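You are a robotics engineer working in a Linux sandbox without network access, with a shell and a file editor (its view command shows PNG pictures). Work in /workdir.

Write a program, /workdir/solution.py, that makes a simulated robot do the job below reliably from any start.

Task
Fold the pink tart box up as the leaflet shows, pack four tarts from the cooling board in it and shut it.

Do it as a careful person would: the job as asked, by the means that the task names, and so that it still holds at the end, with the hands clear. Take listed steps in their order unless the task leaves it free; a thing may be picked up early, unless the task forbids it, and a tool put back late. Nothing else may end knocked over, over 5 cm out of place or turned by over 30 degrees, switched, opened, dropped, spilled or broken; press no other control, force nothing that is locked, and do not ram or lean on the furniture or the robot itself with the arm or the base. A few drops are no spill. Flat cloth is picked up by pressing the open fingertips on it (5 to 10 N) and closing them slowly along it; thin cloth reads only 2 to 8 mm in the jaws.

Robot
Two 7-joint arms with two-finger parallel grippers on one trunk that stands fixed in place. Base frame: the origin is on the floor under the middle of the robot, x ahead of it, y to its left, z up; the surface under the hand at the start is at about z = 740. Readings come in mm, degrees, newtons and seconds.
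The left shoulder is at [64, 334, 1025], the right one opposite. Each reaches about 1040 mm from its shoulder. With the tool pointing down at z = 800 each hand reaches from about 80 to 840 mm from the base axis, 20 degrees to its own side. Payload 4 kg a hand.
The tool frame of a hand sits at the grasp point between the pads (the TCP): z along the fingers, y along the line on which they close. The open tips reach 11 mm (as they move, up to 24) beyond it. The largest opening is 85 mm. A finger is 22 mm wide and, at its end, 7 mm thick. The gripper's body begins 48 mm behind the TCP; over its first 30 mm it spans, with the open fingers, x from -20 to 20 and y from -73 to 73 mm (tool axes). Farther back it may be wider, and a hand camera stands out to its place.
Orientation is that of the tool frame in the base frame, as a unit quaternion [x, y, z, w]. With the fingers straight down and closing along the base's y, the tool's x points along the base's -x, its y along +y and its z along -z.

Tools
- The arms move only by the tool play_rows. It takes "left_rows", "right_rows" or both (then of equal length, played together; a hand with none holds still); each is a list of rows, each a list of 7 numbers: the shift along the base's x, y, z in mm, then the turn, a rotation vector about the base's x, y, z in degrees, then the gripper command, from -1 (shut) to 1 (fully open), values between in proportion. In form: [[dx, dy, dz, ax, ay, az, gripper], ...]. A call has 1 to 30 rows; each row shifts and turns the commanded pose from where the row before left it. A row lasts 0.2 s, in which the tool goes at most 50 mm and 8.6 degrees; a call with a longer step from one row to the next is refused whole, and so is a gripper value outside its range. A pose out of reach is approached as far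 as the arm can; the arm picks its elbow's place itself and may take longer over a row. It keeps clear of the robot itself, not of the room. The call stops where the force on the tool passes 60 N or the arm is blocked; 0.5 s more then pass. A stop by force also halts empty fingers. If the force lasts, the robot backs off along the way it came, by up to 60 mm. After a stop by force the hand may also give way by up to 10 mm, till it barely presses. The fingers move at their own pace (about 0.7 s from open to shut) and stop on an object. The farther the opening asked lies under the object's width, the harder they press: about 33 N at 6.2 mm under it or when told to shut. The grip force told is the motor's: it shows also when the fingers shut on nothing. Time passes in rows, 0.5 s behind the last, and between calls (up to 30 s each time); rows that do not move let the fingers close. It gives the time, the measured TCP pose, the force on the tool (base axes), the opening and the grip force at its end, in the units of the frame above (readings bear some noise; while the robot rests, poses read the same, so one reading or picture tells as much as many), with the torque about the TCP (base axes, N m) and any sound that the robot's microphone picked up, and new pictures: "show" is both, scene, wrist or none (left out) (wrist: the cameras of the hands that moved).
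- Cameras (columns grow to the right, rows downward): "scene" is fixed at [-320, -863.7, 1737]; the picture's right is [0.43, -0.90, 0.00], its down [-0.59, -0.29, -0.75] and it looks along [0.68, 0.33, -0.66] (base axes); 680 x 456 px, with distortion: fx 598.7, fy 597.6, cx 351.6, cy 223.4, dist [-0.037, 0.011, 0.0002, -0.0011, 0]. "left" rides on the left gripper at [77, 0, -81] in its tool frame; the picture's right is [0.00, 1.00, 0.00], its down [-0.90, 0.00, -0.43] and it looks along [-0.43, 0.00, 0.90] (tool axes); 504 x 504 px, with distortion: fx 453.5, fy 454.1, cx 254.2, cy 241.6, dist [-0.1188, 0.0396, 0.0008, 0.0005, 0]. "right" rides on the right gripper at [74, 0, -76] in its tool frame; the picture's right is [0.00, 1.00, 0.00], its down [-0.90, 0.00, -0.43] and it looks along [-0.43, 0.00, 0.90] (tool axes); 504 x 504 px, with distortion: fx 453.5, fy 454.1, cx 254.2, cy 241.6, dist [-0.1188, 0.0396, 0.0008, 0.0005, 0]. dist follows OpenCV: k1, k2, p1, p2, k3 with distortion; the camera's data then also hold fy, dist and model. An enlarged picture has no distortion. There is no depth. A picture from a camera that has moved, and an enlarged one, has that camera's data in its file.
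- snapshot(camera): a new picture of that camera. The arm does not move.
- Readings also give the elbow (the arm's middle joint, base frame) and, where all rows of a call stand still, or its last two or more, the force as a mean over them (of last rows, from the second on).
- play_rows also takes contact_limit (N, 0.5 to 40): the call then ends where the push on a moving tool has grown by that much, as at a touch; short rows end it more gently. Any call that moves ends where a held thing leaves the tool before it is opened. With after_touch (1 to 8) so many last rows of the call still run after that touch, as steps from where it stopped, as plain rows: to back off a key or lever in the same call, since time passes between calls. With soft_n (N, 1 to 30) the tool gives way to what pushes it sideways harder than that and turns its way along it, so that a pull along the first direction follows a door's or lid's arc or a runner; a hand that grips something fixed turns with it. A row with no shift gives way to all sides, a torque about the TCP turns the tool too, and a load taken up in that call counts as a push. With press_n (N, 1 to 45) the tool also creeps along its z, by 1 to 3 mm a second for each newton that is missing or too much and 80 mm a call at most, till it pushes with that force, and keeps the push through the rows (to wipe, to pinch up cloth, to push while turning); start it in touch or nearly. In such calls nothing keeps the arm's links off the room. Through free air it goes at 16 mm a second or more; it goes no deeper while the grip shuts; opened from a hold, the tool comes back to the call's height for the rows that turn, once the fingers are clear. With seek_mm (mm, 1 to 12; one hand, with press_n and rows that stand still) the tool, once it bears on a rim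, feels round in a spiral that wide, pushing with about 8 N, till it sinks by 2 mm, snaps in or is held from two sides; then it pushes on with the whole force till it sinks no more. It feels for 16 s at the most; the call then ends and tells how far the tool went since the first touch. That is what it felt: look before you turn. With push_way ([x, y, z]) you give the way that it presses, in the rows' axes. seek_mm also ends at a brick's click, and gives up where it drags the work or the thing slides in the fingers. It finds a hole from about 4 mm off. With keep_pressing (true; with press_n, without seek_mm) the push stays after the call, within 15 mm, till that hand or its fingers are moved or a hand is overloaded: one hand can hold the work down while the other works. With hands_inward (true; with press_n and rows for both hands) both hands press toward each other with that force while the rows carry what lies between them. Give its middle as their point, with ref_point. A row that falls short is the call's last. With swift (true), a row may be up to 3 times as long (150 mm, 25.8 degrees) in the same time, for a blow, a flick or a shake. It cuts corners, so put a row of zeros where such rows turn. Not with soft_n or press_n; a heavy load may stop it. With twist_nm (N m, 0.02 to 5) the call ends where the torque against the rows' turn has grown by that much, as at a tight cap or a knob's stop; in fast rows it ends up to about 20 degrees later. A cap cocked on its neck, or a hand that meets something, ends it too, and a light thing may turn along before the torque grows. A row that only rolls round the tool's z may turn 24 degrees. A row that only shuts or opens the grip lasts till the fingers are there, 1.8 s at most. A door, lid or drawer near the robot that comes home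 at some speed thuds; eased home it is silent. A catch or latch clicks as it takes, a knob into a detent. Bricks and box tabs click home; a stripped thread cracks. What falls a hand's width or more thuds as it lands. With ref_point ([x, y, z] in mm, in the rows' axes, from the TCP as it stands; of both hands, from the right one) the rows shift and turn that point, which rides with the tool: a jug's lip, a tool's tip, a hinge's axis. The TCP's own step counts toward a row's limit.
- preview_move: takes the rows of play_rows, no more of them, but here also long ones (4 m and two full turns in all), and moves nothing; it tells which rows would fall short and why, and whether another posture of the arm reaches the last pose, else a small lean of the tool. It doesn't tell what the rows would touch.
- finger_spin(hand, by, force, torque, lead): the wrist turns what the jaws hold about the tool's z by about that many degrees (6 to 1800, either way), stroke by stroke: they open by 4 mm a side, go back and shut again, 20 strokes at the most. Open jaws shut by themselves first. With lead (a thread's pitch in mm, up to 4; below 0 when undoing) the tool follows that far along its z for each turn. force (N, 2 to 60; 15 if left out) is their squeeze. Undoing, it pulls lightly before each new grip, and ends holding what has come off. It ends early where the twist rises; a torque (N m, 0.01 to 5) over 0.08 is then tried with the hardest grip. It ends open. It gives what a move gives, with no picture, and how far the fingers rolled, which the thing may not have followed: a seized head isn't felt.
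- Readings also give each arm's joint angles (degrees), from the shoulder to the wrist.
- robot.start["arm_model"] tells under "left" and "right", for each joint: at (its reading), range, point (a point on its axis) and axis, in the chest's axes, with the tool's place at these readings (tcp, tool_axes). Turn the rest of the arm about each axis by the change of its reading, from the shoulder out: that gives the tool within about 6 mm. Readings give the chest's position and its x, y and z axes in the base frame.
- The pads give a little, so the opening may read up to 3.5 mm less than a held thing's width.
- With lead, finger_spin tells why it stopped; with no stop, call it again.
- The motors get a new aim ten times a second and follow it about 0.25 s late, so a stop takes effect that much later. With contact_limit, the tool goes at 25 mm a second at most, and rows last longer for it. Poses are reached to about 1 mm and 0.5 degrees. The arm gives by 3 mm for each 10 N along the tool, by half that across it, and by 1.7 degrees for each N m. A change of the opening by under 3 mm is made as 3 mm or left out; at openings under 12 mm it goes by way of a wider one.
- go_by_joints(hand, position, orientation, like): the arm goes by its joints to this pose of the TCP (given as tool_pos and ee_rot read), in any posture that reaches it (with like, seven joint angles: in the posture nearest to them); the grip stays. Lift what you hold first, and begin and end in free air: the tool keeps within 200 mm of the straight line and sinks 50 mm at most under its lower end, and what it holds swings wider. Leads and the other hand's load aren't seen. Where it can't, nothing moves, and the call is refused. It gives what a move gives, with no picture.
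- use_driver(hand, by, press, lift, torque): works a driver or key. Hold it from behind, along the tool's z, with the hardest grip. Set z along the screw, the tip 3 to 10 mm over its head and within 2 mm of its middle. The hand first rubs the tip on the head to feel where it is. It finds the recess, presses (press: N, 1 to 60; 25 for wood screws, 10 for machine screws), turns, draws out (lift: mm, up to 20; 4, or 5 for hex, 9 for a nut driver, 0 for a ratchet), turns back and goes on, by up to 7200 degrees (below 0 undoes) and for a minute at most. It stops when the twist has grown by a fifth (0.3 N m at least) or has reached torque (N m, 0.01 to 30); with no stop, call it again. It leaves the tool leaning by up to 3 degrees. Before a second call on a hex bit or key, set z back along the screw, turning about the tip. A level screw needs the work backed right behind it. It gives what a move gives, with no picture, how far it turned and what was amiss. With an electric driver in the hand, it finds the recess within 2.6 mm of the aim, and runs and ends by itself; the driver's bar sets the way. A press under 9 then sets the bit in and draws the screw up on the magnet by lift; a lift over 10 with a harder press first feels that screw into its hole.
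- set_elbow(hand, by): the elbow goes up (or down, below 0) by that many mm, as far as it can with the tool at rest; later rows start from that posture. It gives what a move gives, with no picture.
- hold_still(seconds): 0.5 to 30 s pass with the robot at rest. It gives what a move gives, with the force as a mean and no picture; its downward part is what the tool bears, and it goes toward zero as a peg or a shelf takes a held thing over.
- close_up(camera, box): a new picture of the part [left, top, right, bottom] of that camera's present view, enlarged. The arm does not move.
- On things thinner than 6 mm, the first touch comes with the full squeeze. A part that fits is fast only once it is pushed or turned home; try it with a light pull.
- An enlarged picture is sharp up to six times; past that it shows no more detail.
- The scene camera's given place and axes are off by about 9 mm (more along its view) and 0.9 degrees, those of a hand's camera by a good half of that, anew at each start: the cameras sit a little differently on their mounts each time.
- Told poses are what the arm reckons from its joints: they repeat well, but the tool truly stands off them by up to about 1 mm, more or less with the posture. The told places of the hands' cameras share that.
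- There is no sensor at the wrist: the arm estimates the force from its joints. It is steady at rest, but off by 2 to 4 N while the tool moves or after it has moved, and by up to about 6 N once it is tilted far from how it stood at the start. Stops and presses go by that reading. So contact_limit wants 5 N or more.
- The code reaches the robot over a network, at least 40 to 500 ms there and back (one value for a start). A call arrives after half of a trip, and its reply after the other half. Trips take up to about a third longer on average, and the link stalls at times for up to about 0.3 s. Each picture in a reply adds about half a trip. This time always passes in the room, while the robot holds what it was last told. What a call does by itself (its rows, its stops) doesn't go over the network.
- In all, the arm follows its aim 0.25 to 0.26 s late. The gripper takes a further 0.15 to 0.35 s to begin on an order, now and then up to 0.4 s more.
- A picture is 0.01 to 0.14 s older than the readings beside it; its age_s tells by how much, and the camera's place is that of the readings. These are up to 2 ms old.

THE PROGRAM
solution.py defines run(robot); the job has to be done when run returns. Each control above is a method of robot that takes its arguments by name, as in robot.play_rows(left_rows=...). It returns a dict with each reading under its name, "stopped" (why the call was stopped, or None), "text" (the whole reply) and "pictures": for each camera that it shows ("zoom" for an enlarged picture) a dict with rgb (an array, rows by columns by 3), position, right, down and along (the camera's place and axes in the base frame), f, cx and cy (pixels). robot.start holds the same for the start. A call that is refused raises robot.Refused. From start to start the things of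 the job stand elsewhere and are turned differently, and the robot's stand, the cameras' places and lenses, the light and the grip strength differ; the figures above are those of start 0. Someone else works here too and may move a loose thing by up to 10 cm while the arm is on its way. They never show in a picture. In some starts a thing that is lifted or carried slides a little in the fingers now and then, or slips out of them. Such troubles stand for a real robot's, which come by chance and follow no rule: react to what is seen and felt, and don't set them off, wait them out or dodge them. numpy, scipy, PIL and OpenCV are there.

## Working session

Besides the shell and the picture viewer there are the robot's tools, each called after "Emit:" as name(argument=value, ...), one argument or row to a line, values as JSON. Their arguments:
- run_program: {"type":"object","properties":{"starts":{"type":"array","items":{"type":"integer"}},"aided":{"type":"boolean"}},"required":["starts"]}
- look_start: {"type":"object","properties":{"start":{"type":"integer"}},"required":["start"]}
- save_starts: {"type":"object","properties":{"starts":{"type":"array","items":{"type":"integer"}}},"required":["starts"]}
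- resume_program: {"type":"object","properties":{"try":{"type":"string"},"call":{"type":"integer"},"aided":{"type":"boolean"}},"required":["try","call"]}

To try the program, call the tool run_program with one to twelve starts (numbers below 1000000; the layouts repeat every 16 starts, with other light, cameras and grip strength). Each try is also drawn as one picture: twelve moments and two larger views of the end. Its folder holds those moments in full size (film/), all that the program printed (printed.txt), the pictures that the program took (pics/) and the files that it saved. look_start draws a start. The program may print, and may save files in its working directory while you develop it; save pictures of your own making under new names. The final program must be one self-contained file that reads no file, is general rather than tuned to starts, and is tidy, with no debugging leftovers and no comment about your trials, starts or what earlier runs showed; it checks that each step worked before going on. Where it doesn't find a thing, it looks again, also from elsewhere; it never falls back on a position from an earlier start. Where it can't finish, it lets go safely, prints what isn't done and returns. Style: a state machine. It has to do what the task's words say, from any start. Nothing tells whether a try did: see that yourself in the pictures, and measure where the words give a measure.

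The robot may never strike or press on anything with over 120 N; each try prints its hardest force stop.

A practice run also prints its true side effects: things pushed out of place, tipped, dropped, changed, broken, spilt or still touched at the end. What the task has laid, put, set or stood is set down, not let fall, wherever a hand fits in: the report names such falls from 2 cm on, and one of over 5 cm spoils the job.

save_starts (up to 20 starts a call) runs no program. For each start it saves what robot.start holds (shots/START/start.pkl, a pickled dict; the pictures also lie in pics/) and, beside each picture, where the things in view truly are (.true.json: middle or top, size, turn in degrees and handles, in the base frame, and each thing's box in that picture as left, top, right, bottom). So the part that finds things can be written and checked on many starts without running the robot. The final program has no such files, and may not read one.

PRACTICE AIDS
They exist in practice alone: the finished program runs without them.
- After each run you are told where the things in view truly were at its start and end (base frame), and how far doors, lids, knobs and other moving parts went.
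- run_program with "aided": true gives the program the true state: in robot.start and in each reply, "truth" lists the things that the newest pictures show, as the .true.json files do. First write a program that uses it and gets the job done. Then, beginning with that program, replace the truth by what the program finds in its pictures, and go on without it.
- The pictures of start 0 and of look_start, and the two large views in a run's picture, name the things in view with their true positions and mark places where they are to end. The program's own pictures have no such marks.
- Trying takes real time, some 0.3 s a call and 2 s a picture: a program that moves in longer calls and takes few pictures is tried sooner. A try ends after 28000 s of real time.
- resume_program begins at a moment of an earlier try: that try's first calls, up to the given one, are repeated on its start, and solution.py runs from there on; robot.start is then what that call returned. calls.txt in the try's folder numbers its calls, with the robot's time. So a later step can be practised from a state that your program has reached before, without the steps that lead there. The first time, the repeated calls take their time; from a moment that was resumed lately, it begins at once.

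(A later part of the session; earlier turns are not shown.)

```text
truly, parts that move: pink tart box back wall turns from 90 (shut) to 0 (open) degrees: -0 at the start, -0 to 90.6 on the way, 87.1 at the end; pink tart box right back ear turns from 90 (shut) to 0 (open) degrees: 0 at the start, -67.2 to 157.5 on the way, 89.3 at the end; pink tart box right side turns from 90 (shut) to 0 (open) degrees: 0 at the start, 0 to 157.6 on the way, 89.4 at the end; pink tart box lid turns from 90 (shut) to 0 (open) degrees: 0 at the start, -2.5 to 93.6 on the way, 93.6 at the end; pink tart box left back ear turns from 90 (shut) to 0 (open) degrees: 0 at the start, -68.5 to 159 on the way, 89.4 at the end; pink tart box right lid wing turns from 90 (shut) to 0 (open) degrees: 0 at the start, 0 to 162.5 on the way, 95.8 at the end; pink tart box left side turns from 90 (shut) to 0 (open) degrees: 0 at the start, -0.1 to 157.7 on the way, 90.1 at the end; pink tart box front wall turns from 90 (shut) to 0 (open) degrees: -0 at the start, -0 to 90.8 on the way, 89.4 at the end
c219 roll_front: the tabs did not click into their slots
end c512 t972 real 776s err[-0.9, -2.4, 1.2] 0.2 FW86/89 BW90/87 LID89/94 LBE92/89 | FW89 WT82 IW97 BW87 LID94 FL86 LS90 LBE89 LFE90 LW96 RS89 RBE89 RFE90 RW96

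start 16: the program ran to its end; ended at 931 s after 473 calls; force stops 0; side effects: none; picture: runs/066_start16/film.png
truly, at the start (base frame, mm): pink tart box middle [563.0, -427.0, 741.0], turned 131.0 degrees; tart middle [901.0, -257.0, 759.0], turned 77.0 degrees; pink tart box inside top [562.0, -428.0, 743.0], turned 131.0 degrees; tart middle [795.0, -129.0, 759.0], turned 151.0 degrees; tart middle [848.0, -193.0, 759.0], turned 114.0 degrees; tart middle [955.0, -320.0, 759.0], turned 40.0 degrees; pink tart box left back ear middle [550.0, -568.0, 741.0], turned to 0.0 degrees (shut 90.0, open 0.0); pink tart box left lid wing middle [467.0, -627.0, 741.0], turned to 0.0 degrees (shut 90.0, open 0.0); pink tart box back wall middle [485.0, -494.0, 741.0], turned to -0.0 degrees (shut 90.0, open 0.0); pink tart box lid middle [411.0, -559.0, 741.0], turned to 0.0 degrees (shut 90.0, open 0.0); tart box leaflet middle [667.0, -740.0, 873.0], turned -123.0 degrees; pink tart box left side middle [627.0, -501.0, 741.0], turned to 0.0 degrees (shut 90.0, open 0.0); pink tart box right lid wing middle [351.0, -494.0, 741.0], turned to 0.0 degrees (shut 90.0, open 0.0); pink tart box lid flap middle [341.0, -620.0, 741.0], turned to 0.0 degrees (shut 90.0, open 0.0); pink tart box right back ear middle [421.0, -420.0, 741.0], turned to 0.0 degrees (shut 90.0, open 0.0); crate end middle [322.0, -767.0, 810.0], turned -135.0 degrees
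truly, at the end (base frame, mm): pink tart box middle [530.0, -379.0, 741.0], turned 135.0 degrees; pink tart box inside top [529.0, -381.0, 743.0], turned 135.0 degrees; pink tart box right side middle [476.0, -325.0, 763.0], turned to 90.3 degrees (shut 90.0, open 0.0); pink tart box right lid wing middle [477.0, -333.0, 767.0], turned to 95.0 degrees (shut 90.0, open 0.0); pink tart box wall top middle [585.0, -324.0, 785.0], turned to 83.8 degrees (shut 90.0, open 0.0); pink tart box lid flap middle [579.0, -330.0, 765.0], turned to 85.9 degrees (shut 90.0, open 0.0); pink tart box inner wall middle [583.0, -326.0, 764.0], turned to 95.2 degrees (shut 90.0, open 0.0); pink tart box front wall middle [588.0, -321.0, 763.0], turned to 89.3 degrees (shut 90.0, open 0.0); pink tart box lid middle [525.0, -384.0, 783.0], turned to 93.6 degrees (shut 90.0, open 0.0); pink tart box right back ear middle [438.0, -398.0, 763.0], turned to 89.4 degrees (shut 90.0, open 0.0); pink tart box back wall middle [471.0, -438.0, 763.0], turned to 87.1 degrees (shut 90.0, open 0.0); pink tart box left back ear middle [511.0, -472.0, 763.0], turned to 89.4 degrees (shut 90.0, open 0.0); pink tart box left lid wing middle [576.0, -432.0, 767.0], turned to 96.1 degrees (shut 90.0, open 0.0); crate end middle [322.0, -767.0, 810.0], turned -135.0 degrees; pink tart box left side middle [584.0, -433.0, 763.0], turned to 90.3 degrees (shut 90.0, open 0.0); crate end middle [296.0, -793.0, 810.0], turned -135.0 degrees
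truly, parts that move: pink tart box left back ear turns from 90 (shut) to 0 (open) degrees: 0 at the start, -68.1 to 158.7 on the way, 89.4 at the end; pink tart box left lid wing turns from 90 (shut) to 0 (open) degrees: 0 at the start, 0 to 162.7 on the way, 96.1 at the end; pink tart box back wall turns from 90 (shut) to 0 (open) degrees: -0 at the start, -0.1 to 90.6 on the way, 87.1 at the end; pink tart box lid turns from 90 (shut) to 0 (open) degrees: 0 at the start, -2.5 to 93.6 on the way, 93.6 at the end; pink tart box left side turns from 90 (shut) to 0 (open) degrees: 0 at the start, -0.1 to 157.5 on the way, 90.3 at the end; pink tart box right lid wing turns from 90 (shut) to 0 (open) degrees: 0 at the start, 0 to 161.3 on the way, 95 at the end; pink tart box lid flap turns from 90 (shut) to 0 (open) degrees: 0 at the start, 0 to 109.2 on the way, 85.9 at the end; pink tart box right back ear turns from 90 (shut) to 0 (open) degrees: 0 at the start, -61.4 to 156.2 on the way, 89.4 at the end
end c473 t931 real 758s err[0.0, -2.8, 0.9] -0.2 FW86/89 WT80/84 BW91/87 LID89/94 LBE93/89 | FW89 WT84 IW95 BW87 LID94 FL86 LS90 LBE89 LFE90 LW96 RS90 RBE89 RFE90 RW95

start 17: the program ran to its end; ended at 966 s after 516 calls; force stops 0; side effects: none; picture: runs/066_start17/film.png
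truly, at the start (base frame, mm): pink tart box middle [614.0, -383.0, 741.0], turned 117.0 degrees; tart middle [832.0, -213.0, 759.0], turned 148.0 degrees; pink tart box inside top [612.0, -384.0, 743.0], turned 117.0 degrees; tart middle [912.0, -236.0, 759.0], turned 111.0 degrees; tart middle [752.0, -190.0, 759.0], turned -175.0 degrees; tart middle [992.0, -259.0, 759.0], turned 74.0 degrees; pink tart box back wall middle [522.0, -430.0, 741.0], turned to -0.0 degrees (shut 90.0, open 0.0); pink tart box right back ear middle [478.0, -343.0, 741.0], turned to 0.0 degrees (shut 90.0, open 0.0); pink tart box right lid wing middle [392.0, -398.0, 741.0], turned to 0.0 degrees (shut 90.0, open 0.0); pink tart box lid middle [435.0, -476.0, 741.0], turned to 0.0 degrees (shut 90.0, open 0.0); pink tart box right side middle [569.0, -296.0, 741.0], turned to 0.0 degrees (shut 90.0, open 0.0); pink tart box left back ear middle [568.0, -517.0, 741.0], turned to 0.0 degrees (shut 90.0, open 0.0); pink tart box left lid wing middle [474.0, -555.0, 741.0], turned to 0.0 degrees (shut 90.0, open 0.0); pink tart box lid flap middle [352.0, -519.0, 741.0], turned to 0.0 degrees (shut 90.0, open 0.0); pink tart box left side middle [659.0, -470.0, 741.0], turned to 0.0 degrees (shut 90.0, open 0.0); pink tart box front wall middle [706.0, -335.0, 741.0], turned to -0.0 degrees (shut 90.0, open 0.0)
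truly, at the end (base frame, mm): pink tart box middle [566.0, -343.0, 741.0], turned 135.0 degrees; pink tart box inside top [564.0, -345.0, 743.0], turned 135.0 degrees; pink tart box right side middle [512.0, -289.0, 763.0], turned to 90.0 degrees (shut 90.0, open 0.0); pink tart box right lid wing middle [513.0, -297.0, 767.0], turned to 95.7 degrees (shut 90.0, open 0.0); pink tart box wall top middle [622.0, -288.0, 785.0], turned to 82.6 degrees (shut 90.0, open 0.0); pink tart box lid flap middle [616.0, -294.0, 766.0], turned to 85.9 degrees (shut 90.0, open 0.0); pink tart box inner wall middle [619.0, -291.0, 764.0], turned to 96.4 degrees (shut 90.0, open 0.0); pink tart box front wall middle [624.0, -286.0, 763.0], turned to 89.4 degrees (shut 90.0, open 0.0); pink tart box lid middle [561.0, -348.0, 784.0], turned to 93.6 degrees (shut 90.0, open 0.0); pink tart box right back ear middle [473.0, -362.0, 763.0], turned to 89.3 degrees (shut 90.0, open 0.0); pink tart box back wall middle [507.0, -402.0, 763.0], turned to 87.1 degrees (shut 90.0, open 0.0); pink tart box left back ear middle [546.0, -436.0, 763.0], turned to 89.4 degrees (shut 90.0, open 0.0); pink tart box left lid wing middle [612.0, -397.0, 767.0], turned to 95.7 degrees (shut 90.0, open 0.0); pink tart box left side middle [619.0, -398.0, 763.0], turned to 90.3 degrees (shut 90.0, open 0.0); crate end middle [322.0, -767.0, 810.0], turned -135.0 degrees; crate end middle [296.0, -793.0, 810.0], turned -135.0 degrees
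truly, parts that move: pink tart box back wall turns from 90 (shut) to 0 (open) degrees: -0 at the start, -0.1 to 90.6 on the way, 87.1 at the end; pink tart box right back ear turns from 90 (shut) to 0 (open) degrees: 0 at the start, -67 to 153.5 on the way, 89.3 at the end; pink tart box right lid wing turns from 90 (shut) to 0 (open) degrees: 0 at the start, -0.4 to 164.4 on the way, 95.7 at the end; pink tart box lid turns from 90 (shut) to 0 (open) degrees: 0 at the start, -2.4 to 93.6 on the way, 93.6 at the end; pink tart box right side turns from 90 (shut) to 0 (open) degrees: 0 at the start, 0 to 157.1 on the way, 90 at the end; pink tart box left back ear turns from 90 (shut) to 0 (open) degrees: 0 at the start, -64.2 to 158.6 on the way, 89.4 at the end; pink tart box left lid wing turns from 90 (shut) to 0 (open) degrees: 0 at the start, 0 to 162.2 on the way, 95.7 at the end; pink tart box lid flap turns from 90 (shut) to 0 (open) degrees: 0 at the start, 0 to 108.1 on the way, 85.9 at the end
c213 roll_front: the tabs did not click into their slots
end c516 t966 real 775s err[0.6, -2.4, 1.5] 0.3 WT80/83 LID91/94 LBE93/89 | FW89 WT83 IW96 BW87 LID94 FL86 LS90 LBE89 LFE90 LW96 RS90 RBE89 RFE90 RW96

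start 20: the program ran to its end; ended at 955 s after 504 calls; force stops 0; side effects: none; picture: runs/066_start20/film.png
truly, at the start (base frame, mm): pink tart box middle [597.0, -400.0, 741.0], turned 146.0 degrees; tart middle [779.0, -252.0, 759.0], turned -81.0 degrees; pink tart box inside top [596.0, -401.0, 743.0], turned 146.0 degrees; tart middle [815.0, -327.0, 759.0], turned -44.0 degrees; tart middle [743.0, -177.0, 759.0], turned -118.0 degrees; tart middle [707.0, -102.0, 759.0], turned -155.0 degrees; pink tart box right back ear middle [459.0, -430.0, 741.0], turned to 0.0 degrees (shut 90.0, open 0.0); pink tart box right lid wing middle [409.0, -519.0, 741.0], turned to 0.0 degrees (shut 90.0, open 0.0); pink tart box right side middle [516.0, -345.0, 741.0], turned to 0.0 degrees (shut 90.0, open 0.0); pink tart box back wall middle [539.0, -485.0, 741.0], turned to -0.0 degrees (shut 90.0, open 0.0); juice strainer middle [675.0, 152.0, 753.0], turned -45.0 degrees; pink tart box lid middle [484.0, -566.0, 741.0], turned to 0.0 degrees (shut 90.0, open 0.0); spindle cap middle [735.0, 99.0, 748.0], turned -45.0 degrees; juice cup middle [612.0, 216.0, 758.0], turned -45.0 degrees; pink tart box right front ear middle [576.0, -258.0, 741.0], turned to -0.0 degrees (shut 90.0, open 0.0); pink tart box lid flap middle [431.0, -643.0, 741.0], turned to 0.0 degrees (shut 90.0, open 0.0)
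truly, at the end (base frame, mm): pink tart box middle [520.0, -321.0, 741.0], turned 134.0 degrees; pink tart box inside top [519.0, -322.0, 743.0], turned 134.0 degrees; pink tart box right side middle [467.0, -266.0, 763.0], turned to 89.9 degrees (shut 90.0, open 0.0); pink tart box right lid wing middle [468.0, -274.0, 767.0], turned to 95.6 degrees (shut 90.0, open 0.0); pink tart box right front ear middle [542.0, -231.0, 763.0], turned to 89.5 degrees (shut 90.0, open 0.0); pink tart box wall top middle [577.0, -266.0, 785.0], turned to 82.6 degrees (shut 90.0, open 0.0); pink tart box lid flap middle [571.0, -272.0, 765.0], turned to 85.8 degrees (shut 90.0, open 0.0); pink tart box inner wall middle [574.0, -269.0, 764.0], turned to 96.4 degrees (shut 90.0, open 0.0); pink tart box front wall middle [579.0, -264.0, 763.0], turned to 89.4 degrees (shut 90.0, open 0.0); pink tart box lid middle [515.0, -326.0, 783.0], turned to 93.7 degrees (shut 90.0, open 0.0); pink tart box right back ear middle [428.0, -339.0, 763.0], turned to 89.3 degrees (shut 90.0, open 0.0); pink tart box back wall middle [461.0, -379.0, 763.0], turned to 87.1 degrees (shut 90.0, open 0.0); pink tart box left back ear middle [500.0, -413.0, 763.0], turned to 89.4 degrees (shut 90.0, open 0.0); pink tart box left lid wing middle [566.0, -374.0, 767.0], turned to 96.5 degrees (shut 90.0, open 0.0); pink tart box left side middle [574.0, -376.0, 763.0], turned to 90.4 degrees (shut 90.0, open 0.0); crate end middle [287.0, -731.0, 810.0], turned -135.0 degrees
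truly, parts that move: pink tart box right back ear turns from 90 (shut) to 0 (open) degrees: 0 at the start, -67.4 to 156 on the way, 89.3 at the end; pink tart box right lid wing turns from 90 (shut) to 0 (open) degrees: 0 at the start, 0 to 163.3 on the way, 95.6 at the end; pink tart box right side turns from 90 (shut) to 0 (open) degrees: 0 at the start, 0 to 157.2 on the way, 89.9 at the end; pink tart box back wall turns from 90 (shut) to 0 (open) degrees: -0 at the start, -0 to 90.6 on the way, 87.1 at the end; pink tart box lid turns from 90 (shut) to 0 (open) degrees: 0 at the start, -2.4 to 93.8 on the way, 93.7 at the end; pink tart box right front ear turns from 90 (shut) to 0 (open) degrees: -0 at the start, -67.4 to 142.5 on the way, 89.5 at the end; pink tart box lid flap turns from 90 (shut) to 0 (open) degrees: 0 at the start, 0 to 106.9 on the way, 85.8 at the end; pink tart box left back ear turns from 90 (shut) to 0 (open) degrees: 0 at the start, -66.8 to 157.7 on the way, 89.4 at the end
c208 roll_front: the tabs did not click into their slots
end c504 t954 real 754s err[-0.1, -0.7, 1.2] -0.2 LID91/94 LW99/96 | FW89 WT83 IW96 BW87 LID94 FL86 LS90 LBE89 LFE90 LW96 RS90 RBE89 RFE90 RW96

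start 25: the program ran to its end; ended at 1077 s after 484 calls; force stops 0; side effects: none; picture: runs/066_start25/film.png
truly, at the start (base frame, mm): pink tart box middle [602.0, -534.0, 741.0], turned 83.0 degrees; tart middle [844.0, -305.0, 759.0], turned -88.0 degrees; pink tart box inside top [601.0, -534.0, 743.0], turned 83.0 degrees; tart middle [792.0, -147.0, 759.0], turned -162.0 degrees; tart middle [818.0, -226.0, 759.0], turned -125.0 degrees; tart middle [870.0, -383.0, 759.0], turned -51.0 degrees; pink tart box left lid wing middle [389.0, -597.0, 741.0], turned to 0.0 degrees (shut 90.0, open 0.0); pink tart box lid middle [403.0, -509.0, 741.0], turned to 0.0 degrees (shut 90.0, open 0.0); pink tart box back wall middle [500.0, -521.0, 741.0], turned to -0.0 degrees (shut 90.0, open 0.0); pink tart box left back ear middle [488.0, -619.0, 741.0], turned to 0.0 degrees (shut 90.0, open 0.0); pink tart box lid flap middle [310.0, -498.0, 741.0], turned to 0.0 degrees (shut 90.0, open 0.0); crate end middle [322.0, -767.0, 810.0], turned -135.0 degrees; pink tart box right lid wing middle [411.0, -421.0, 741.0], turned to 0.0 degrees (shut 90.0, open 0.0); pink tart box right back ear middle [513.0, -424.0, 741.0], turned to 0.0 degrees (shut 90.0, open 0.0); crate end middle [296.0, -793.0, 810.0], turned -135.0 degrees; pink tart box left side middle [590.0, -632.0, 741.0], turned to 0.0 degrees (shut 90.0, open 0.0)
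truly, at the end (base frame, mm): pink tart box middle [558.0, -348.0, 741.0], turned 135.0 degrees; pink tart box inside top [557.0, -349.0, 743.0], turned 135.0 degrees; pink tart box right side middle [504.0, -294.0, 763.0], turned to 90.4 degrees (shut 90.0, open 0.0); pink tart box right lid wing middle [505.0, -301.0, 767.0], turned to 95.3 degrees (shut 90.0, open 0.0); pink tart box wall top middle [614.0, -293.0, 785.0], turned to 83.0 degrees (shut 90.0, open 0.0); pink tart box lid flap middle [608.0, -298.0, 766.0], turned to 86.1 degrees (shut 90.0, open 0.0); pink tart box inner wall middle [611.0, -295.0, 764.0], turned to 96.0 degrees (shut 90.0, open 0.0); pink tart box front wall middle [616.0, -290.0, 763.0], turned to 89.4 degrees (shut 90.0, open 0.0); pink tart box lid middle [553.0, -353.0, 784.0], turned to 93.4 degrees (shut 90.0, open 0.0); pink tart box right back ear middle [466.0, -366.0, 763.0], turned to 89.4 degrees (shut 90.0, open 0.0); pink tart box back wall middle [499.0, -406.0, 763.0], turned to 87.1 degrees (shut 90.0, open 0.0); pink tart box left back ear middle [539.0, -440.0, 763.0], turned to 89.4 degrees (shut 90.0, open 0.0); pink tart box left lid wing middle [604.0, -401.0, 767.0], turned to 95.9 degrees (shut 90.0, open 0.0); pink tart box left side middle [612.0, -402.0, 763.0], turned to 90.2 degrees (shut 90.0, open 0.0); crate end middle [322.0, -767.0, 810.0], turned -135.0 degrees; crate end middle [296.0, -793.0, 810.0], turned -135.0 degrees
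truly, parts that move: pink tart box left lid wing turns from 90 (shut) to 0 (open) degrees: 0 at the start, 0 to 162 on the way, 95.9 at the end; pink tart box lid turns from 90 (shut) to 0 (open) degrees: 0 at the start, -2.5 to 93.4 on the way, 93.4 at the end; pink tart box back wall turns from 90 (shut) to 0 (open) degrees: -0 at the start, -0.1 to 90.6 on the way, 87.1 at the end; pink tart box left back ear turns from 90 (shut) to 0 (open) degrees: 0 at the start, -67.5 to 157.2 on the way, 89.4 at the end; pink tart box lid flap turns from 90 (shut) to 0 (open) degrees: 0 at the start, 0 to 107.6 on the way, 86.1 at the end; pink tart box right lid wing turns from 90 (shut) to 0 (open) degrees: 0 at the start, -0.2 to 162.3 on the way, 95.3 at the end; pink tart box right back ear turns from 90 (shut) to 0 (open) degrees: 0 at the start, -61.6 to 154.9 on the way, 89.4 at the end; pink tart box left side turns from 90 (shut) to 0 (open) degrees: 0 at the start, -0.1 to 157.1 on the way, 90.2 at the end
end c484 t1077 real 775s err[-1.0, -0.9, 0.9] 0.3 WT80/83 LBE92/89 LW99/96 | FW89 WT83 IW96 BW87 LID93 FL86 LS90 LBE89 LFE90 LW96 RS90 RBE89 RFE90 RW95

start 30: the program ran to its end; ended at 574 s after 283 calls; force stops 1, the hardest at 60 N; side effects: none; picture: runs/066_start30/film.png
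truly, at the start (base frame, mm): pink tart box middle [633.0, -370.0, 741.0], turned 139.0 degrees; tart middle [720.0, -148.0, 759.0], turned 171.0 degrees; pink tart box inside top [632.0, -371.0, 743.0], turned 139.0 degrees; tart middle [936.0, -274.0, 759.0], turned 60.0 degrees; tart middle [792.0, -190.0, 759.0], turned 134.0 degrees; tart middle [864.0, -232.0, 759.0], turned 97.0 degrees; pink tart box right lid wing middle [432.0, -465.0, 741.0], turned to 0.0 degrees (shut 90.0, open 0.0); pink tart box right back ear middle [492.0, -383.0, 741.0], turned to 0.0 degrees (shut 90.0, open 0.0); pink tart box lid middle [500.0, -522.0, 741.0], turned to 0.0 degrees (shut 90.0, open 0.0); pink tart box back wall middle [565.0, -448.0, 741.0], turned to -0.0 degrees (shut 90.0, open 0.0); pink tart box lid flap middle [439.0, -592.0, 741.0], turned to 0.0 degrees (shut 90.0, open 0.0); pink tart box right side middle [559.0, -305.0, 741.0], turned to 0.0 degrees (shut 90.0, open 0.0); juice strainer middle [711.0, 187.0, 753.0], turned -45.0 degrees; juice cup middle [647.0, 251.0, 758.0], turned -45.0 degrees; pink tart box left lid wing middle [565.0, -582.0, 741.0], turned to 0.0 degrees (shut 90.0, open 0.0); pink tart box left back ear middle [639.0, -512.0, 741.0], turned to 0.0 degrees (shut 90.0, open 0.0)
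truly, at the end (base frame, mm): pink tart box middle [497.0, -261.0, 741.0], turned 136.0 degrees; tart middle [720.0, -148.0, 759.0], turned 171.0 degrees; pink tart box inside top [496.0, -263.0, 743.0], turned 136.0 degrees; tart middle [936.0, -274.0, 759.0], turned 60.0 degrees; tart middle [792.0, -190.0, 759.0], turned 134.0 degrees; tart middle [864.0, -232.0, 759.0], turned 97.0 degrees; pink tart box right front ear middle [516.0, -170.0, 763.0], turned to 87.0 degrees (shut 90.0, open 0.0); pink tart box right side middle [442.0, -209.0, 763.0], turned to 89.8 degrees (shut 90.0, open 0.0); pink tart box inner wall middle [560.0, -195.0, 794.0], turned to 68.8 degrees (shut 90.0, open 0.0); pink tart box wall top middle [572.0, -182.0, 779.0], turned to 25.3 degrees (shut 90.0, open 0.0); pink tart box front wall middle [563.0, -193.0, 759.0], turned to 52.0 degrees (shut 90.0, open 0.0); pink tart box right back ear middle [406.0, -282.0, 763.0], turned to 90.1 degrees (shut 90.0, open 0.0); pink tart box lid middle [359.0, -407.0, 742.0], turned to -0.3 degrees (shut 90.0, open 0.0); pink tart box lid flap middle [294.0, -475.0, 742.0], turned to 0.0 degrees (shut 90.0, open 0.0); pink tart box left lid wing middle [421.0, -470.0, 742.0], turned to 0.0 degrees (shut 90.0, open 0.0); pink tart box right lid wing middle [293.0, -348.0, 742.0], turned to -0.0 degrees (shut 90.0, open 0.0)
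truly, parts that move: pink tart box right lid wing turns from 90 (shut) to 0 (open) degrees: 0 at the start, 0 to 0 on the way, -0 at the end; pink tart box right back ear turns from 90 (shut) to 0 (open) degrees: 0 at the start, -62 to 156.3 on the way, 90.1 at the end; pink tart box lid turns from 90 (shut) to 0 (open) degrees: 0 at the start, -0.3 to 0 on the way, -0.3 at the end; pink tart box back wall turns from 90 (shut) to 0 (open) degrees: -0 at the start, -0 to 0.4 on the way, 0.2 at the end; pink tart box lid flap turns from 90 (shut) to 0 (open) degrees: 0 at the start, 0 to 0 on the way, 0 at the end; pink tart box right side turns from 90 (shut) to 0 (open) degrees: 0 at the start, 0 to 155.5 on the way, 89.8 at the end; pink tart box left lid wing turns from 90 (shut) to 0 (open) degrees: 0 at the start, 0 to 0 on the way, 0 at the end; pink tart box left back ear turns from 90 (shut) to 0 (open) degrees: 0 at the start, -64.9 to 158.8 on the way, 91.9 at the end
c203 roll_front: the tabs did not click into their slots
c215 roll_front: the box has slid under the holding fingers
c250 roll_front: the tabs did not click into their slots
c278 roll_front: the left arm stopped: stopped in row 5 (right hand): the force on the tool passed its limit at 60 N (the readings are from after the stop); the commanded pose is now the measured one
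Not done: latching the front wall, raising the back wall, folding the lid's wings and flap, packing four tarts, shutting the lid
end c283 t574 real 445s err[8.5, 8.8, 0.7] 5.9 FW69/52 WT30/25 IW96/69 RFE90/87 | FW52 WT25 IW69 LS92 LBE92 LFE88 RS90 RBE90 RFE87

start 21: the program ran to its end; ended at 984 s after 460 calls; force stops 0; side effects: none; picture: runs/066_start21/film.png
truly, at the start (base frame, mm): pink tart box middle [600.0, -334.0, 741.0], turned 124.0 degrees; tart middle [875.0, -315.0, 759.0], turned 29.0 degrees; pink tart box inside top [599.0, -335.0, 743.0], turned 124.0 degrees; tart middle [834.0, -242.0, 759.0], turned 66.0 degrees; tart middle [794.0, -170.0, 759.0], turned 103.0 degrees; tart middle [753.0, -98.0, 759.0], turned 140.0 degrees; pink tart box back wall middle [514.0, -392.0, 741.0], turned to -0.0 degrees (shut 90.0, open 0.0); pink tart box lid middle [433.0, -447.0, 741.0], turned to 0.0 degrees (shut 90.0, open 0.0); pink tart box left back ear middle [570.0, -473.0, 741.0], turned to 0.0 degrees (shut 90.0, open 0.0); pink tart box right back ear middle [460.0, -311.0, 741.0], turned to 0.0 degrees (shut 90.0, open 0.0); pink tart box left lid wing middle [480.0, -522.0, 741.0], turned to 0.0 degrees (shut 90.0, open 0.0); pink tart box right lid wing middle [381.0, -375.0, 741.0], turned to 0.0 degrees (shut 90.0, open 0.0); pink tart box left side middle [655.0, -416.0, 741.0], turned to 0.0 degrees (shut 90.0, open 0.0); pink tart box right side middle [545.0, -253.0, 741.0], turned to 0.0 degrees (shut 90.0, open 0.0); pink tart box lid flap middle [356.0, -499.0, 741.0], turned to 0.0 degrees (shut 90.0, open 0.0); pink tart box front wall middle [686.0, -277.0, 741.0], turned to -0.0 degrees (shut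 90.0, open 0.0)
truly, at the end (base frame, mm): pink tart box middle [560.0, -279.0, 741.0], turned 134.0 degrees; pink tart box inside top [559.0, -280.0, 743.0], turned 134.0 degrees; pink tart box right side middle [506.0, -224.0, 763.0], turned to 89.8 degrees (shut 90.0, open 0.0); pink tart box right lid wing middle [508.0, -231.0, 768.0], turned to 95.8 degrees (shut 90.0, open 0.0); pink tart box wall top middle [616.0, -224.0, 785.0], turned to 81.8 degrees (shut 90.0, open 0.0); pink tart box lid flap middle [610.0, -230.0, 766.0], turned to 86.2 degrees (shut 90.0, open 0.0); pink tart box inner wall middle [613.0, -226.0, 764.0], turned to 97.2 degrees (shut 90.0, open 0.0); pink tart box front wall middle [618.0, -222.0, 763.0], turned to 89.4 degrees (shut 90.0, open 0.0); pink tart box lid middle [555.0, -284.0, 784.0], turned to 93.2 degrees (shut 90.0, open 0.0); pink tart box right back ear middle [467.0, -296.0, 763.0], turned to 89.3 degrees (shut 90.0, open 0.0); pink tart box back wall middle [501.0, -336.0, 763.0], turned to 87.1 degrees (shut 90.0, open 0.0); pink tart box left back ear middle [540.0, -371.0, 763.0], turned to 89.3 degrees (shut 90.0, open 0.0); pink tart box left lid wing middle [606.0, -332.0, 768.0], turned to 96.5 degrees (shut 90.0, open 0.0); pink tart box left side middle [613.0, -333.0, 763.0], turned to 89.8 degrees (shut 90.0, open 0.0); crate end middle [322.0, -696.0, 810.0], turned -135.0 degrees; crate end middle [296.0, -723.0, 810.0], turned -135.0 degrees
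truly, parts that move: pink tart box back wall turns from 90 (shut) to 0 (open) degrees: -0 at the start, -0 to 90.6 on the way, 87.1 at the end; pink tart box lid turns from 90 (shut) to 0 (open) degrees: 0 at the start, -2.5 to 93.2 on the way, 93.2 at the end; pink tart box left back ear turns from 90 (shut) to 0 (open) degrees: 0 at the start, -67.9 to 157.8 on the way, 89.3 at the end; pink tart box right back ear turns from 90 (shut) to 0 (open) degrees: 0 at the start, -64.5 to 156.2 on the way, 89.3 at the end; pink tart box left lid wing turns from 90 (shut) to 0 (open) degrees: 0 at the start, 0 to 164.5 on the way, 96.5 at the end; pink tart box right lid wing turns from 90 (shut) to 0 (open) degrees: 0 at the start, 0 to 161.9 on the way, 95.8 at the end; pink tart box left side turns from 90 (shut) to 0 (open) degrees: 0 at the start, -0.1 to 157.4 on the way, 89.8 at the end; pink tart box right side turns from 90 (shut) to 0 (open) degrees: 0 at the start, 0 to 156.1 on the way, 89.8 at the end
end c460 t984 real 739s err[-1.3, -0.7, 1.1] -0.4  | FW89 WT82 IW97 BW87 LID93 FL86 LS90 LBE89 LFE90 LW96 RS90 RBE89 RFE90 RW96

start 22: the program ran to its end; ended at 563 s after 275 calls; force stops 0; side effects: none; picture: runs/066_start22/film.png
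truly, at the start (base frame, mm): pink tart box middle [612.0, -343.0, 741.0], turned 134.0 degrees; tart middle [917.0, -282.0, 759.0], turned -81.0 degrees; pink tart box inside top [610.0, -344.0, 743.0], turned 134.0 degrees; tart middle [882.0, -207.0, 759.0], turned -118.0 degrees; tart middle [953.0, -357.0, 759.0], turned -44.0 degrees; tart middle [846.0, -132.0, 759.0], turned -155.0 degrees; pink tart box right back ear middle [470.0, -344.0, 741.0], turned to 0.0 degrees (shut 90.0, open 0.0); pink tart box back wall middle [537.0, -415.0, 741.0], turned to -0.0 degrees (shut 90.0, open 0.0); pink tart box right lid wing middle [403.0, -421.0, 741.0], turned to 0.0 degrees (shut 90.0, open 0.0); pink tart box lid middle [467.0, -483.0, 741.0], turned to 0.0 degrees (shut 90.0, open 0.0); pink tart box right side middle [543.0, -272.0, 741.0], turned to 0.0 degrees (shut 90.0, open 0.0); pink tart box left back ear middle [606.0, -484.0, 741.0], turned to 0.0 degrees (shut 90.0, open 0.0); pink tart box left lid wing middle [526.0, -548.0, 741.0], turned to 0.0 degrees (shut 90.0, open 0.0); pink tart box lid flap middle [399.0, -547.0, 741.0], turned to 0.0 degrees (shut 90.0, open 0.0); pink tart box left side middle [680.0, -413.0, 741.0], turned to 0.0 degrees (shut 90.0, open 0.0); pink tart box front wall middle [686.0, -271.0, 741.0], turned to -0.0 degrees (shut 90.0, open 0.0)
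truly, at the end (base frame, mm): pink tart box middle [554.0, -280.0, 741.0], turned 134.0 degrees; tart middle [917.0, -282.0, 759.0], turned -81.0 degrees; pink tart box inside top [553.0, -281.0, 743.0], turned 134.0 degrees; tart middle [882.0, -207.0, 759.0], turned -118.0 degrees; tart middle [953.0, -357.0, 759.0], turned -44.0 degrees; tart middle [846.0, -132.0, 759.0], turned -155.0 degrees; pink tart box right front ear middle [577.0, -189.0, 763.0], turned to 86.3 degrees (shut 90.0, open 0.0); pink tart box right side middle [501.0, -225.0, 763.0], turned to 90.1 degrees (shut 90.0, open 0.0); pink tart box inner wall middle [621.0, -215.0, 785.0], turned to 62.4 degrees (shut 90.0, open 0.0); pink tart box wall top middle [636.0, -201.0, 773.0], turned to 53.2 degrees (shut 90.0, open 0.0); pink tart box front wall middle [624.0, -212.0, 756.0], turned to 41.3 degrees (shut 90.0, open 0.0); pink tart box right back ear middle [461.0, -297.0, 763.0], turned to 89.5 degrees (shut 90.0, open 0.0); pink tart box lid middle [409.0, -420.0, 742.0], turned to -0.0 degrees (shut 90.0, open 0.0); pink tart box left lid wing middle [469.0, -486.0, 742.0], turned to 0.0 degrees (shut 90.0, open 0.0); pink tart box left back ear middle [534.0, -371.0, 762.0], turned to 92.6 degrees (shut 90.0, open 0.0); pink tart box lid flap middle [342.0, -485.0, 742.0], turned to 0.0 degrees (shut 90.0, open 0.0)
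truly, parts that move: pink tart box right back ear turns from 90 (shut) to 0 (open) degrees: 0 at the start, -57.3 to 156.2 on the way, 89.5 at the end; pink tart box back wall turns from 90 (shut) to 0 (open) degrees: -0 at the start, -0 to 0.4 on the way, 0 at the end; pink tart box right lid wing turns from 90 (shut) to 0 (open) degrees: 0 at the start, 0 to 0 on the way, -0 at the end; pink tart box lid turns from 90 (shut) to 0 (open) degrees: 0 at the start, -0.3 to 0 on the way, -0 at the end; pink tart box right side turns from 90 (shut) to 0 (open) degrees: 0 at the start, 0 to 154.4 on the way, 90.1 at the end; pink tart box left back ear turns from 90 (shut) to 0 (open) degrees: 0 at the start, -66.2 to 159.8 on the way, 92.6 at the end; pink tart box left lid wing turns from 90 (shut) to 0 (open) degrees: 0 at the start, 0 to 0 on the way, 0 at the end; pink tart box lid flap turns from 90 (shut) to 0 (open) degrees: 0 at the start, 0 to 0 on the way, 0 at the end
c192 roll_front: the tabs did not click into their slots
c204 roll_front: the box has slid under the holding fingers
c238 roll_front: the tabs did not click into their slots
c272 roll_front: the tabs did not click into their slots
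Not done: latching the front wall, raising the back wall, folding the lid's wings and flap, packing four tarts, shutting the lid
end c275 t563 real 446s err[-0.7, 32.5, 0.4] -0.0 FW90/41 WT30/53 RFE90/86 | FW41 WT53 IW62 LS92 LBE93 LFE88 RS90 RBE90 RFE86

start 23: the program ran to its end; ended at 926 s after 494 calls; force stops 0; side effects: none; picture: runs/066_start23/film.png
truly, at the start (base frame, mm): pink tart box middle [636.0, -464.0, 741.0], turned 134.0 degrees; tart middle [897.0, -195.0, 759.0], turned 99.0 degrees; pink tart box inside top [635.0, -465.0, 743.0], turned 134.0 degrees; tart middle [733.0, -220.0, 759.0], turned 173.0 degrees; tart middle [815.0, -207.0, 759.0], turned 136.0 degrees; tart middle [651.0, -232.0, 759.0], turned -150.0 degrees; pink tart box right back ear middle [494.0, -465.0, 741.0], turned to 0.0 degrees (shut 90.0, open 0.0); pink tart box right lid wing middle [427.0, -542.0, 741.0], turned to 0.0 degrees (shut 90.0, open 0.0); pink tart box right side middle [568.0, -393.0, 741.0], turned to 0.0 degrees (shut 90.0, open 0.0); pink tart box back wall middle [561.0, -536.0, 741.0], turned to -0.0 degrees (shut 90.0, open 0.0); pink tart box lid middle [491.0, -604.0, 741.0], turned to 0.0 degrees (shut 90.0, open 0.0); pink tart box left back ear middle [630.0, -606.0, 741.0], turned to 0.0 degrees (shut 90.0, open 0.0); juice cup middle [647.0, 180.0, 758.0], turned -45.0 degrees; pink tart box right front ear middle [644.0, -321.0, 741.0], turned to -0.0 degrees (shut 90.0, open 0.0); juice strainer middle [711.0, 117.0, 753.0], turned -45.0 degrees; pink tart box lid flap middle [423.0, -668.0, 741.0], turned to 0.0 degrees (shut 90.0, open 0.0)
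truly, at the end (base frame, mm): pink tart box middle [495.0, -411.0, 741.0], turned 136.0 degrees; pink tart box inside top [494.0, -412.0, 743.0], turned 136.0 degrees; pink tart box right side middle [441.0, -357.0, 763.0], turned to 90.3 degrees (shut 90.0, open 0.0); pink tart box right lid wing middle [442.0, -364.0, 767.0], turned to 94.2 degrees (shut 90.0, open 0.0); pink tart box wall top middle [550.0, -355.0, 785.0], turned to 81.3 degrees (shut 90.0, open 0.0); pink tart box lid flap middle [544.0, -361.0, 766.0], turned to 86.1 degrees (shut 90.0, open 0.0); pink tart box inner wall middle [548.0, -358.0, 764.0], turned to 97.7 degrees (shut 90.0, open 0.0); pink tart box front wall middle [553.0, -353.0, 763.0], turned to 89.4 degrees (shut 90.0, open 0.0); pink tart box lid middle [490.0, -416.0, 784.0], turned to 93.4 degrees (shut 90.0, open 0.0); crate end middle [322.0, -767.0, 810.0], turned -135.0 degrees; pink tart box back wall middle [437.0, -470.0, 763.0], turned to 87.1 degrees (shut 90.0, open 0.0); pink tart box left back ear middle [477.0, -503.0, 763.0], turned to 89.4 degrees (shut 90.0, open 0.0); crate end middle [296.0, -793.0, 810.0], turned -135.0 degrees; pink tart box left lid wing middle [542.0, -463.0, 767.0], turned to 95.9 degrees (shut 90.0, open 0.0); pink tart box left side middle [550.0, -464.0, 763.0], turned to 90.2 degrees (shut 90.0, open 0.0); cross divider middle [269.0, -820.0, 781.0], turned -135.0 degrees
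truly, parts that move: pink tart box right back ear turns from 90 (shut) to 0 (open) degrees: 0 at the start, -59.2 to 164.4 on the way, 89.4 at the end; pink tart box right lid wing turns from 90 (shut) to 0 (open) degrees: 0 at the start, 0 to 160.1 on the way, 94.2 at the end; pink tart box right side turns from 90 (shut) to 0 (open) degrees: 0 at the start, 0 to 154.9 on the way, 90.3 at the end; pink tart box back wall turns from 90 (shut) to 0 (open) degrees: -0 at the start, -0.1 to 90.7 on the way, 87.1 at the end; pink tart box lid turns from 90 (shut) to 0 (open) degrees: 0 at the start, -2.4 to 93.4 on the way, 93.4 at the end; pink tart box left back ear turns from 90 (shut) to 0 (open) degrees: 0 at the start, -67.3 to 158 on the way, 89.4 at the end; pink tart box right front ear turns from 90 (shut) to 0 (open) degrees: -0 at the start, -59.3 to 141.8 on the way, 89.6 at the end; pink tart box lid flap turns from 90 (shut) to 0 (open) degrees: 0 at the start, 0 to 108 on the way, 86.1 at the end
end c494 t926 real 769s err[-0.8, -0.8, 0.6] 0.4 LBE92/89 RBE95/89 | FW89 WT81 IW98 BW87 LID93 FL86 LS90 LBE89 LFE90 LW96 RS90 RBE89 RFE90 RW94

start 45: the program ran to its end; ended at 977 s after 526 calls; force stops 0; side effects: none; picture: runs/066_start45/film.png
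truly, at the start (base frame, mm): pink tart box middle [580.0, -447.0, 741.0], turned 123.0 degrees; tart middle [775.0, -155.0, 759.0], turned 100.0 degrees; pink tart box inside top [578.0, -447.0, 743.0], turned 123.0 degrees; tart middle [848.0, -304.0, 759.0], turned 26.0 degrees; tart middle [812.0, -230.0, 759.0], turned 63.0 degrees; tart middle [739.0, -81.0, 759.0], turned 137.0 degrees; pink tart box lid middle [411.0, -556.0, 741.0], turned to 0.0 degrees (shut 90.0, open 0.0); pink tart box back wall middle [493.0, -503.0, 741.0], turned to -0.0 degrees (shut 90.0, open 0.0); pink tart box right lid wing middle [361.0, -484.0, 741.0], turned to 0.0 degrees (shut 90.0, open 0.0); pink tart box left lid wing middle [457.0, -632.0, 741.0], turned to 0.0 degrees (shut 90.0, open 0.0); pink tart box right back ear middle [440.0, -421.0, 741.0], turned to 0.0 degrees (shut 90.0, open 0.0); pink tart box lid flap middle [333.0, -608.0, 741.0], turned to 0.0 degrees (shut 90.0, open 0.0); pink tart box left back ear middle [547.0, -585.0, 741.0], turned to 0.0 degrees (shut 90.0, open 0.0); crate end middle [287.0, -731.0, 810.0], turned -135.0 degrees; pink tart box right side middle [526.0, -364.0, 741.0], turned to 0.0 degrees (shut 90.0, open 0.0); pink tart box left side middle [633.0, -529.0, 741.0], turned to 0.0 degrees (shut 90.0, open 0.0)
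truly, at the end (base frame, mm): pink tart box middle [524.0, -316.0, 741.0], turned 134.0 degrees; pink tart box inside top [523.0, -317.0, 743.0], turned 134.0 degrees; pink tart box right side middle [471.0, -261.0, 763.0], turned to 90.2 degrees (shut 90.0, open 0.0); pink tart box right lid wing middle [472.0, -268.0, 767.0], turned to 95.6 degrees (shut 90.0, open 0.0); pink tart box wall top middle [580.0, -261.0, 785.0], turned to 82.5 degrees (shut 90.0, open 0.0); pink tart box lid flap middle [574.0, -267.0, 764.0], turned to 85.6 degrees (shut 90.0, open 0.0); pink tart box inner wall middle [578.0, -263.0, 764.0], turned to 96.5 degrees (shut 90.0, open 0.0); pink tart box front wall middle [583.0, -258.0, 763.0], turned to 89.4 degrees (shut 90.0, open 0.0); pink tart box lid middle [519.0, -320.0, 783.0], turned to 93.9 degrees (shut 90.0, open 0.0); pink tart box right back ear middle [432.0, -333.0, 763.0], turned to 89.4 degrees (shut 90.0, open 0.0); pink tart box back wall middle [465.0, -373.0, 763.0], turned to 87.2 degrees (shut 90.0, open 0.0); pink tart box left back ear middle [504.0, -408.0, 763.0], turned to 89.4 degrees (shut 90.0, open 0.0); pink tart box left lid wing middle [570.0, -369.0, 767.0], turned to 95.8 degrees (shut 90.0, open 0.0); pink tart box left side middle [577.0, -370.0, 763.0], turned to 90.3 degrees (shut 90.0, open 0.0); crate end middle [287.0, -731.0, 810.0], turned -135.0 degrees; crate end middle [260.0, -758.0, 810.0], turned -135.0 degrees
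truly, parts that move: pink tart box lid turns from 90 (shut) to 0 (open) degrees: 0 at the start, -2.4 to 93.9 on the way, 93.9 at the end; pink tart box back wall turns from 90 (shut) to 0 (open) degrees: -0 at the start, -0 to 90.6 on the way, 87.2 at the end; pink tart box right lid wing turns from 90 (shut) to 0 (open) degrees: 0 at the start, 0 to 162.9 on the way, 95.6 at the end; pink tart box left lid wing turns from 90 (shut) to 0 (open) degrees: 0 at the start, 0 to 163.4 on the way, 95.8 at the end; pink tart box right back ear turns from 90 (shut) to 0 (open) degrees: 0 at the start, -63.9 to 155.7 on the way, 89.4 at the end; pink tart box lid flap turns from 90 (shut) to 0 (open) degrees: 0 at the start, 0 to 108.3 on the way, 85.6 at the end; pink tart box left back ear turns from 90 (shut) to 0 (open) degrees: 0 at the start, -66.3 to 157.9 on the way, 89.4 at the end; pink tart box right side turns from 90 (shut) to 0 (open) degrees: 0 at the start, 0 to 156.2 on the way, 90.2 at the end
c455 pick_tart: the tart is not in the fingers
end c526 t977 real 798s err[-0.5, -2.8, 0.9] -0.2 FW87/89 WT80/82 BW90/87 LID90/94 LW98/96 | FW89 WT82 IW96 BW87 LID94 FL86 LS90 LBE89 LFE90 LW96 RS90 RBE89 RFE90 RW96
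```

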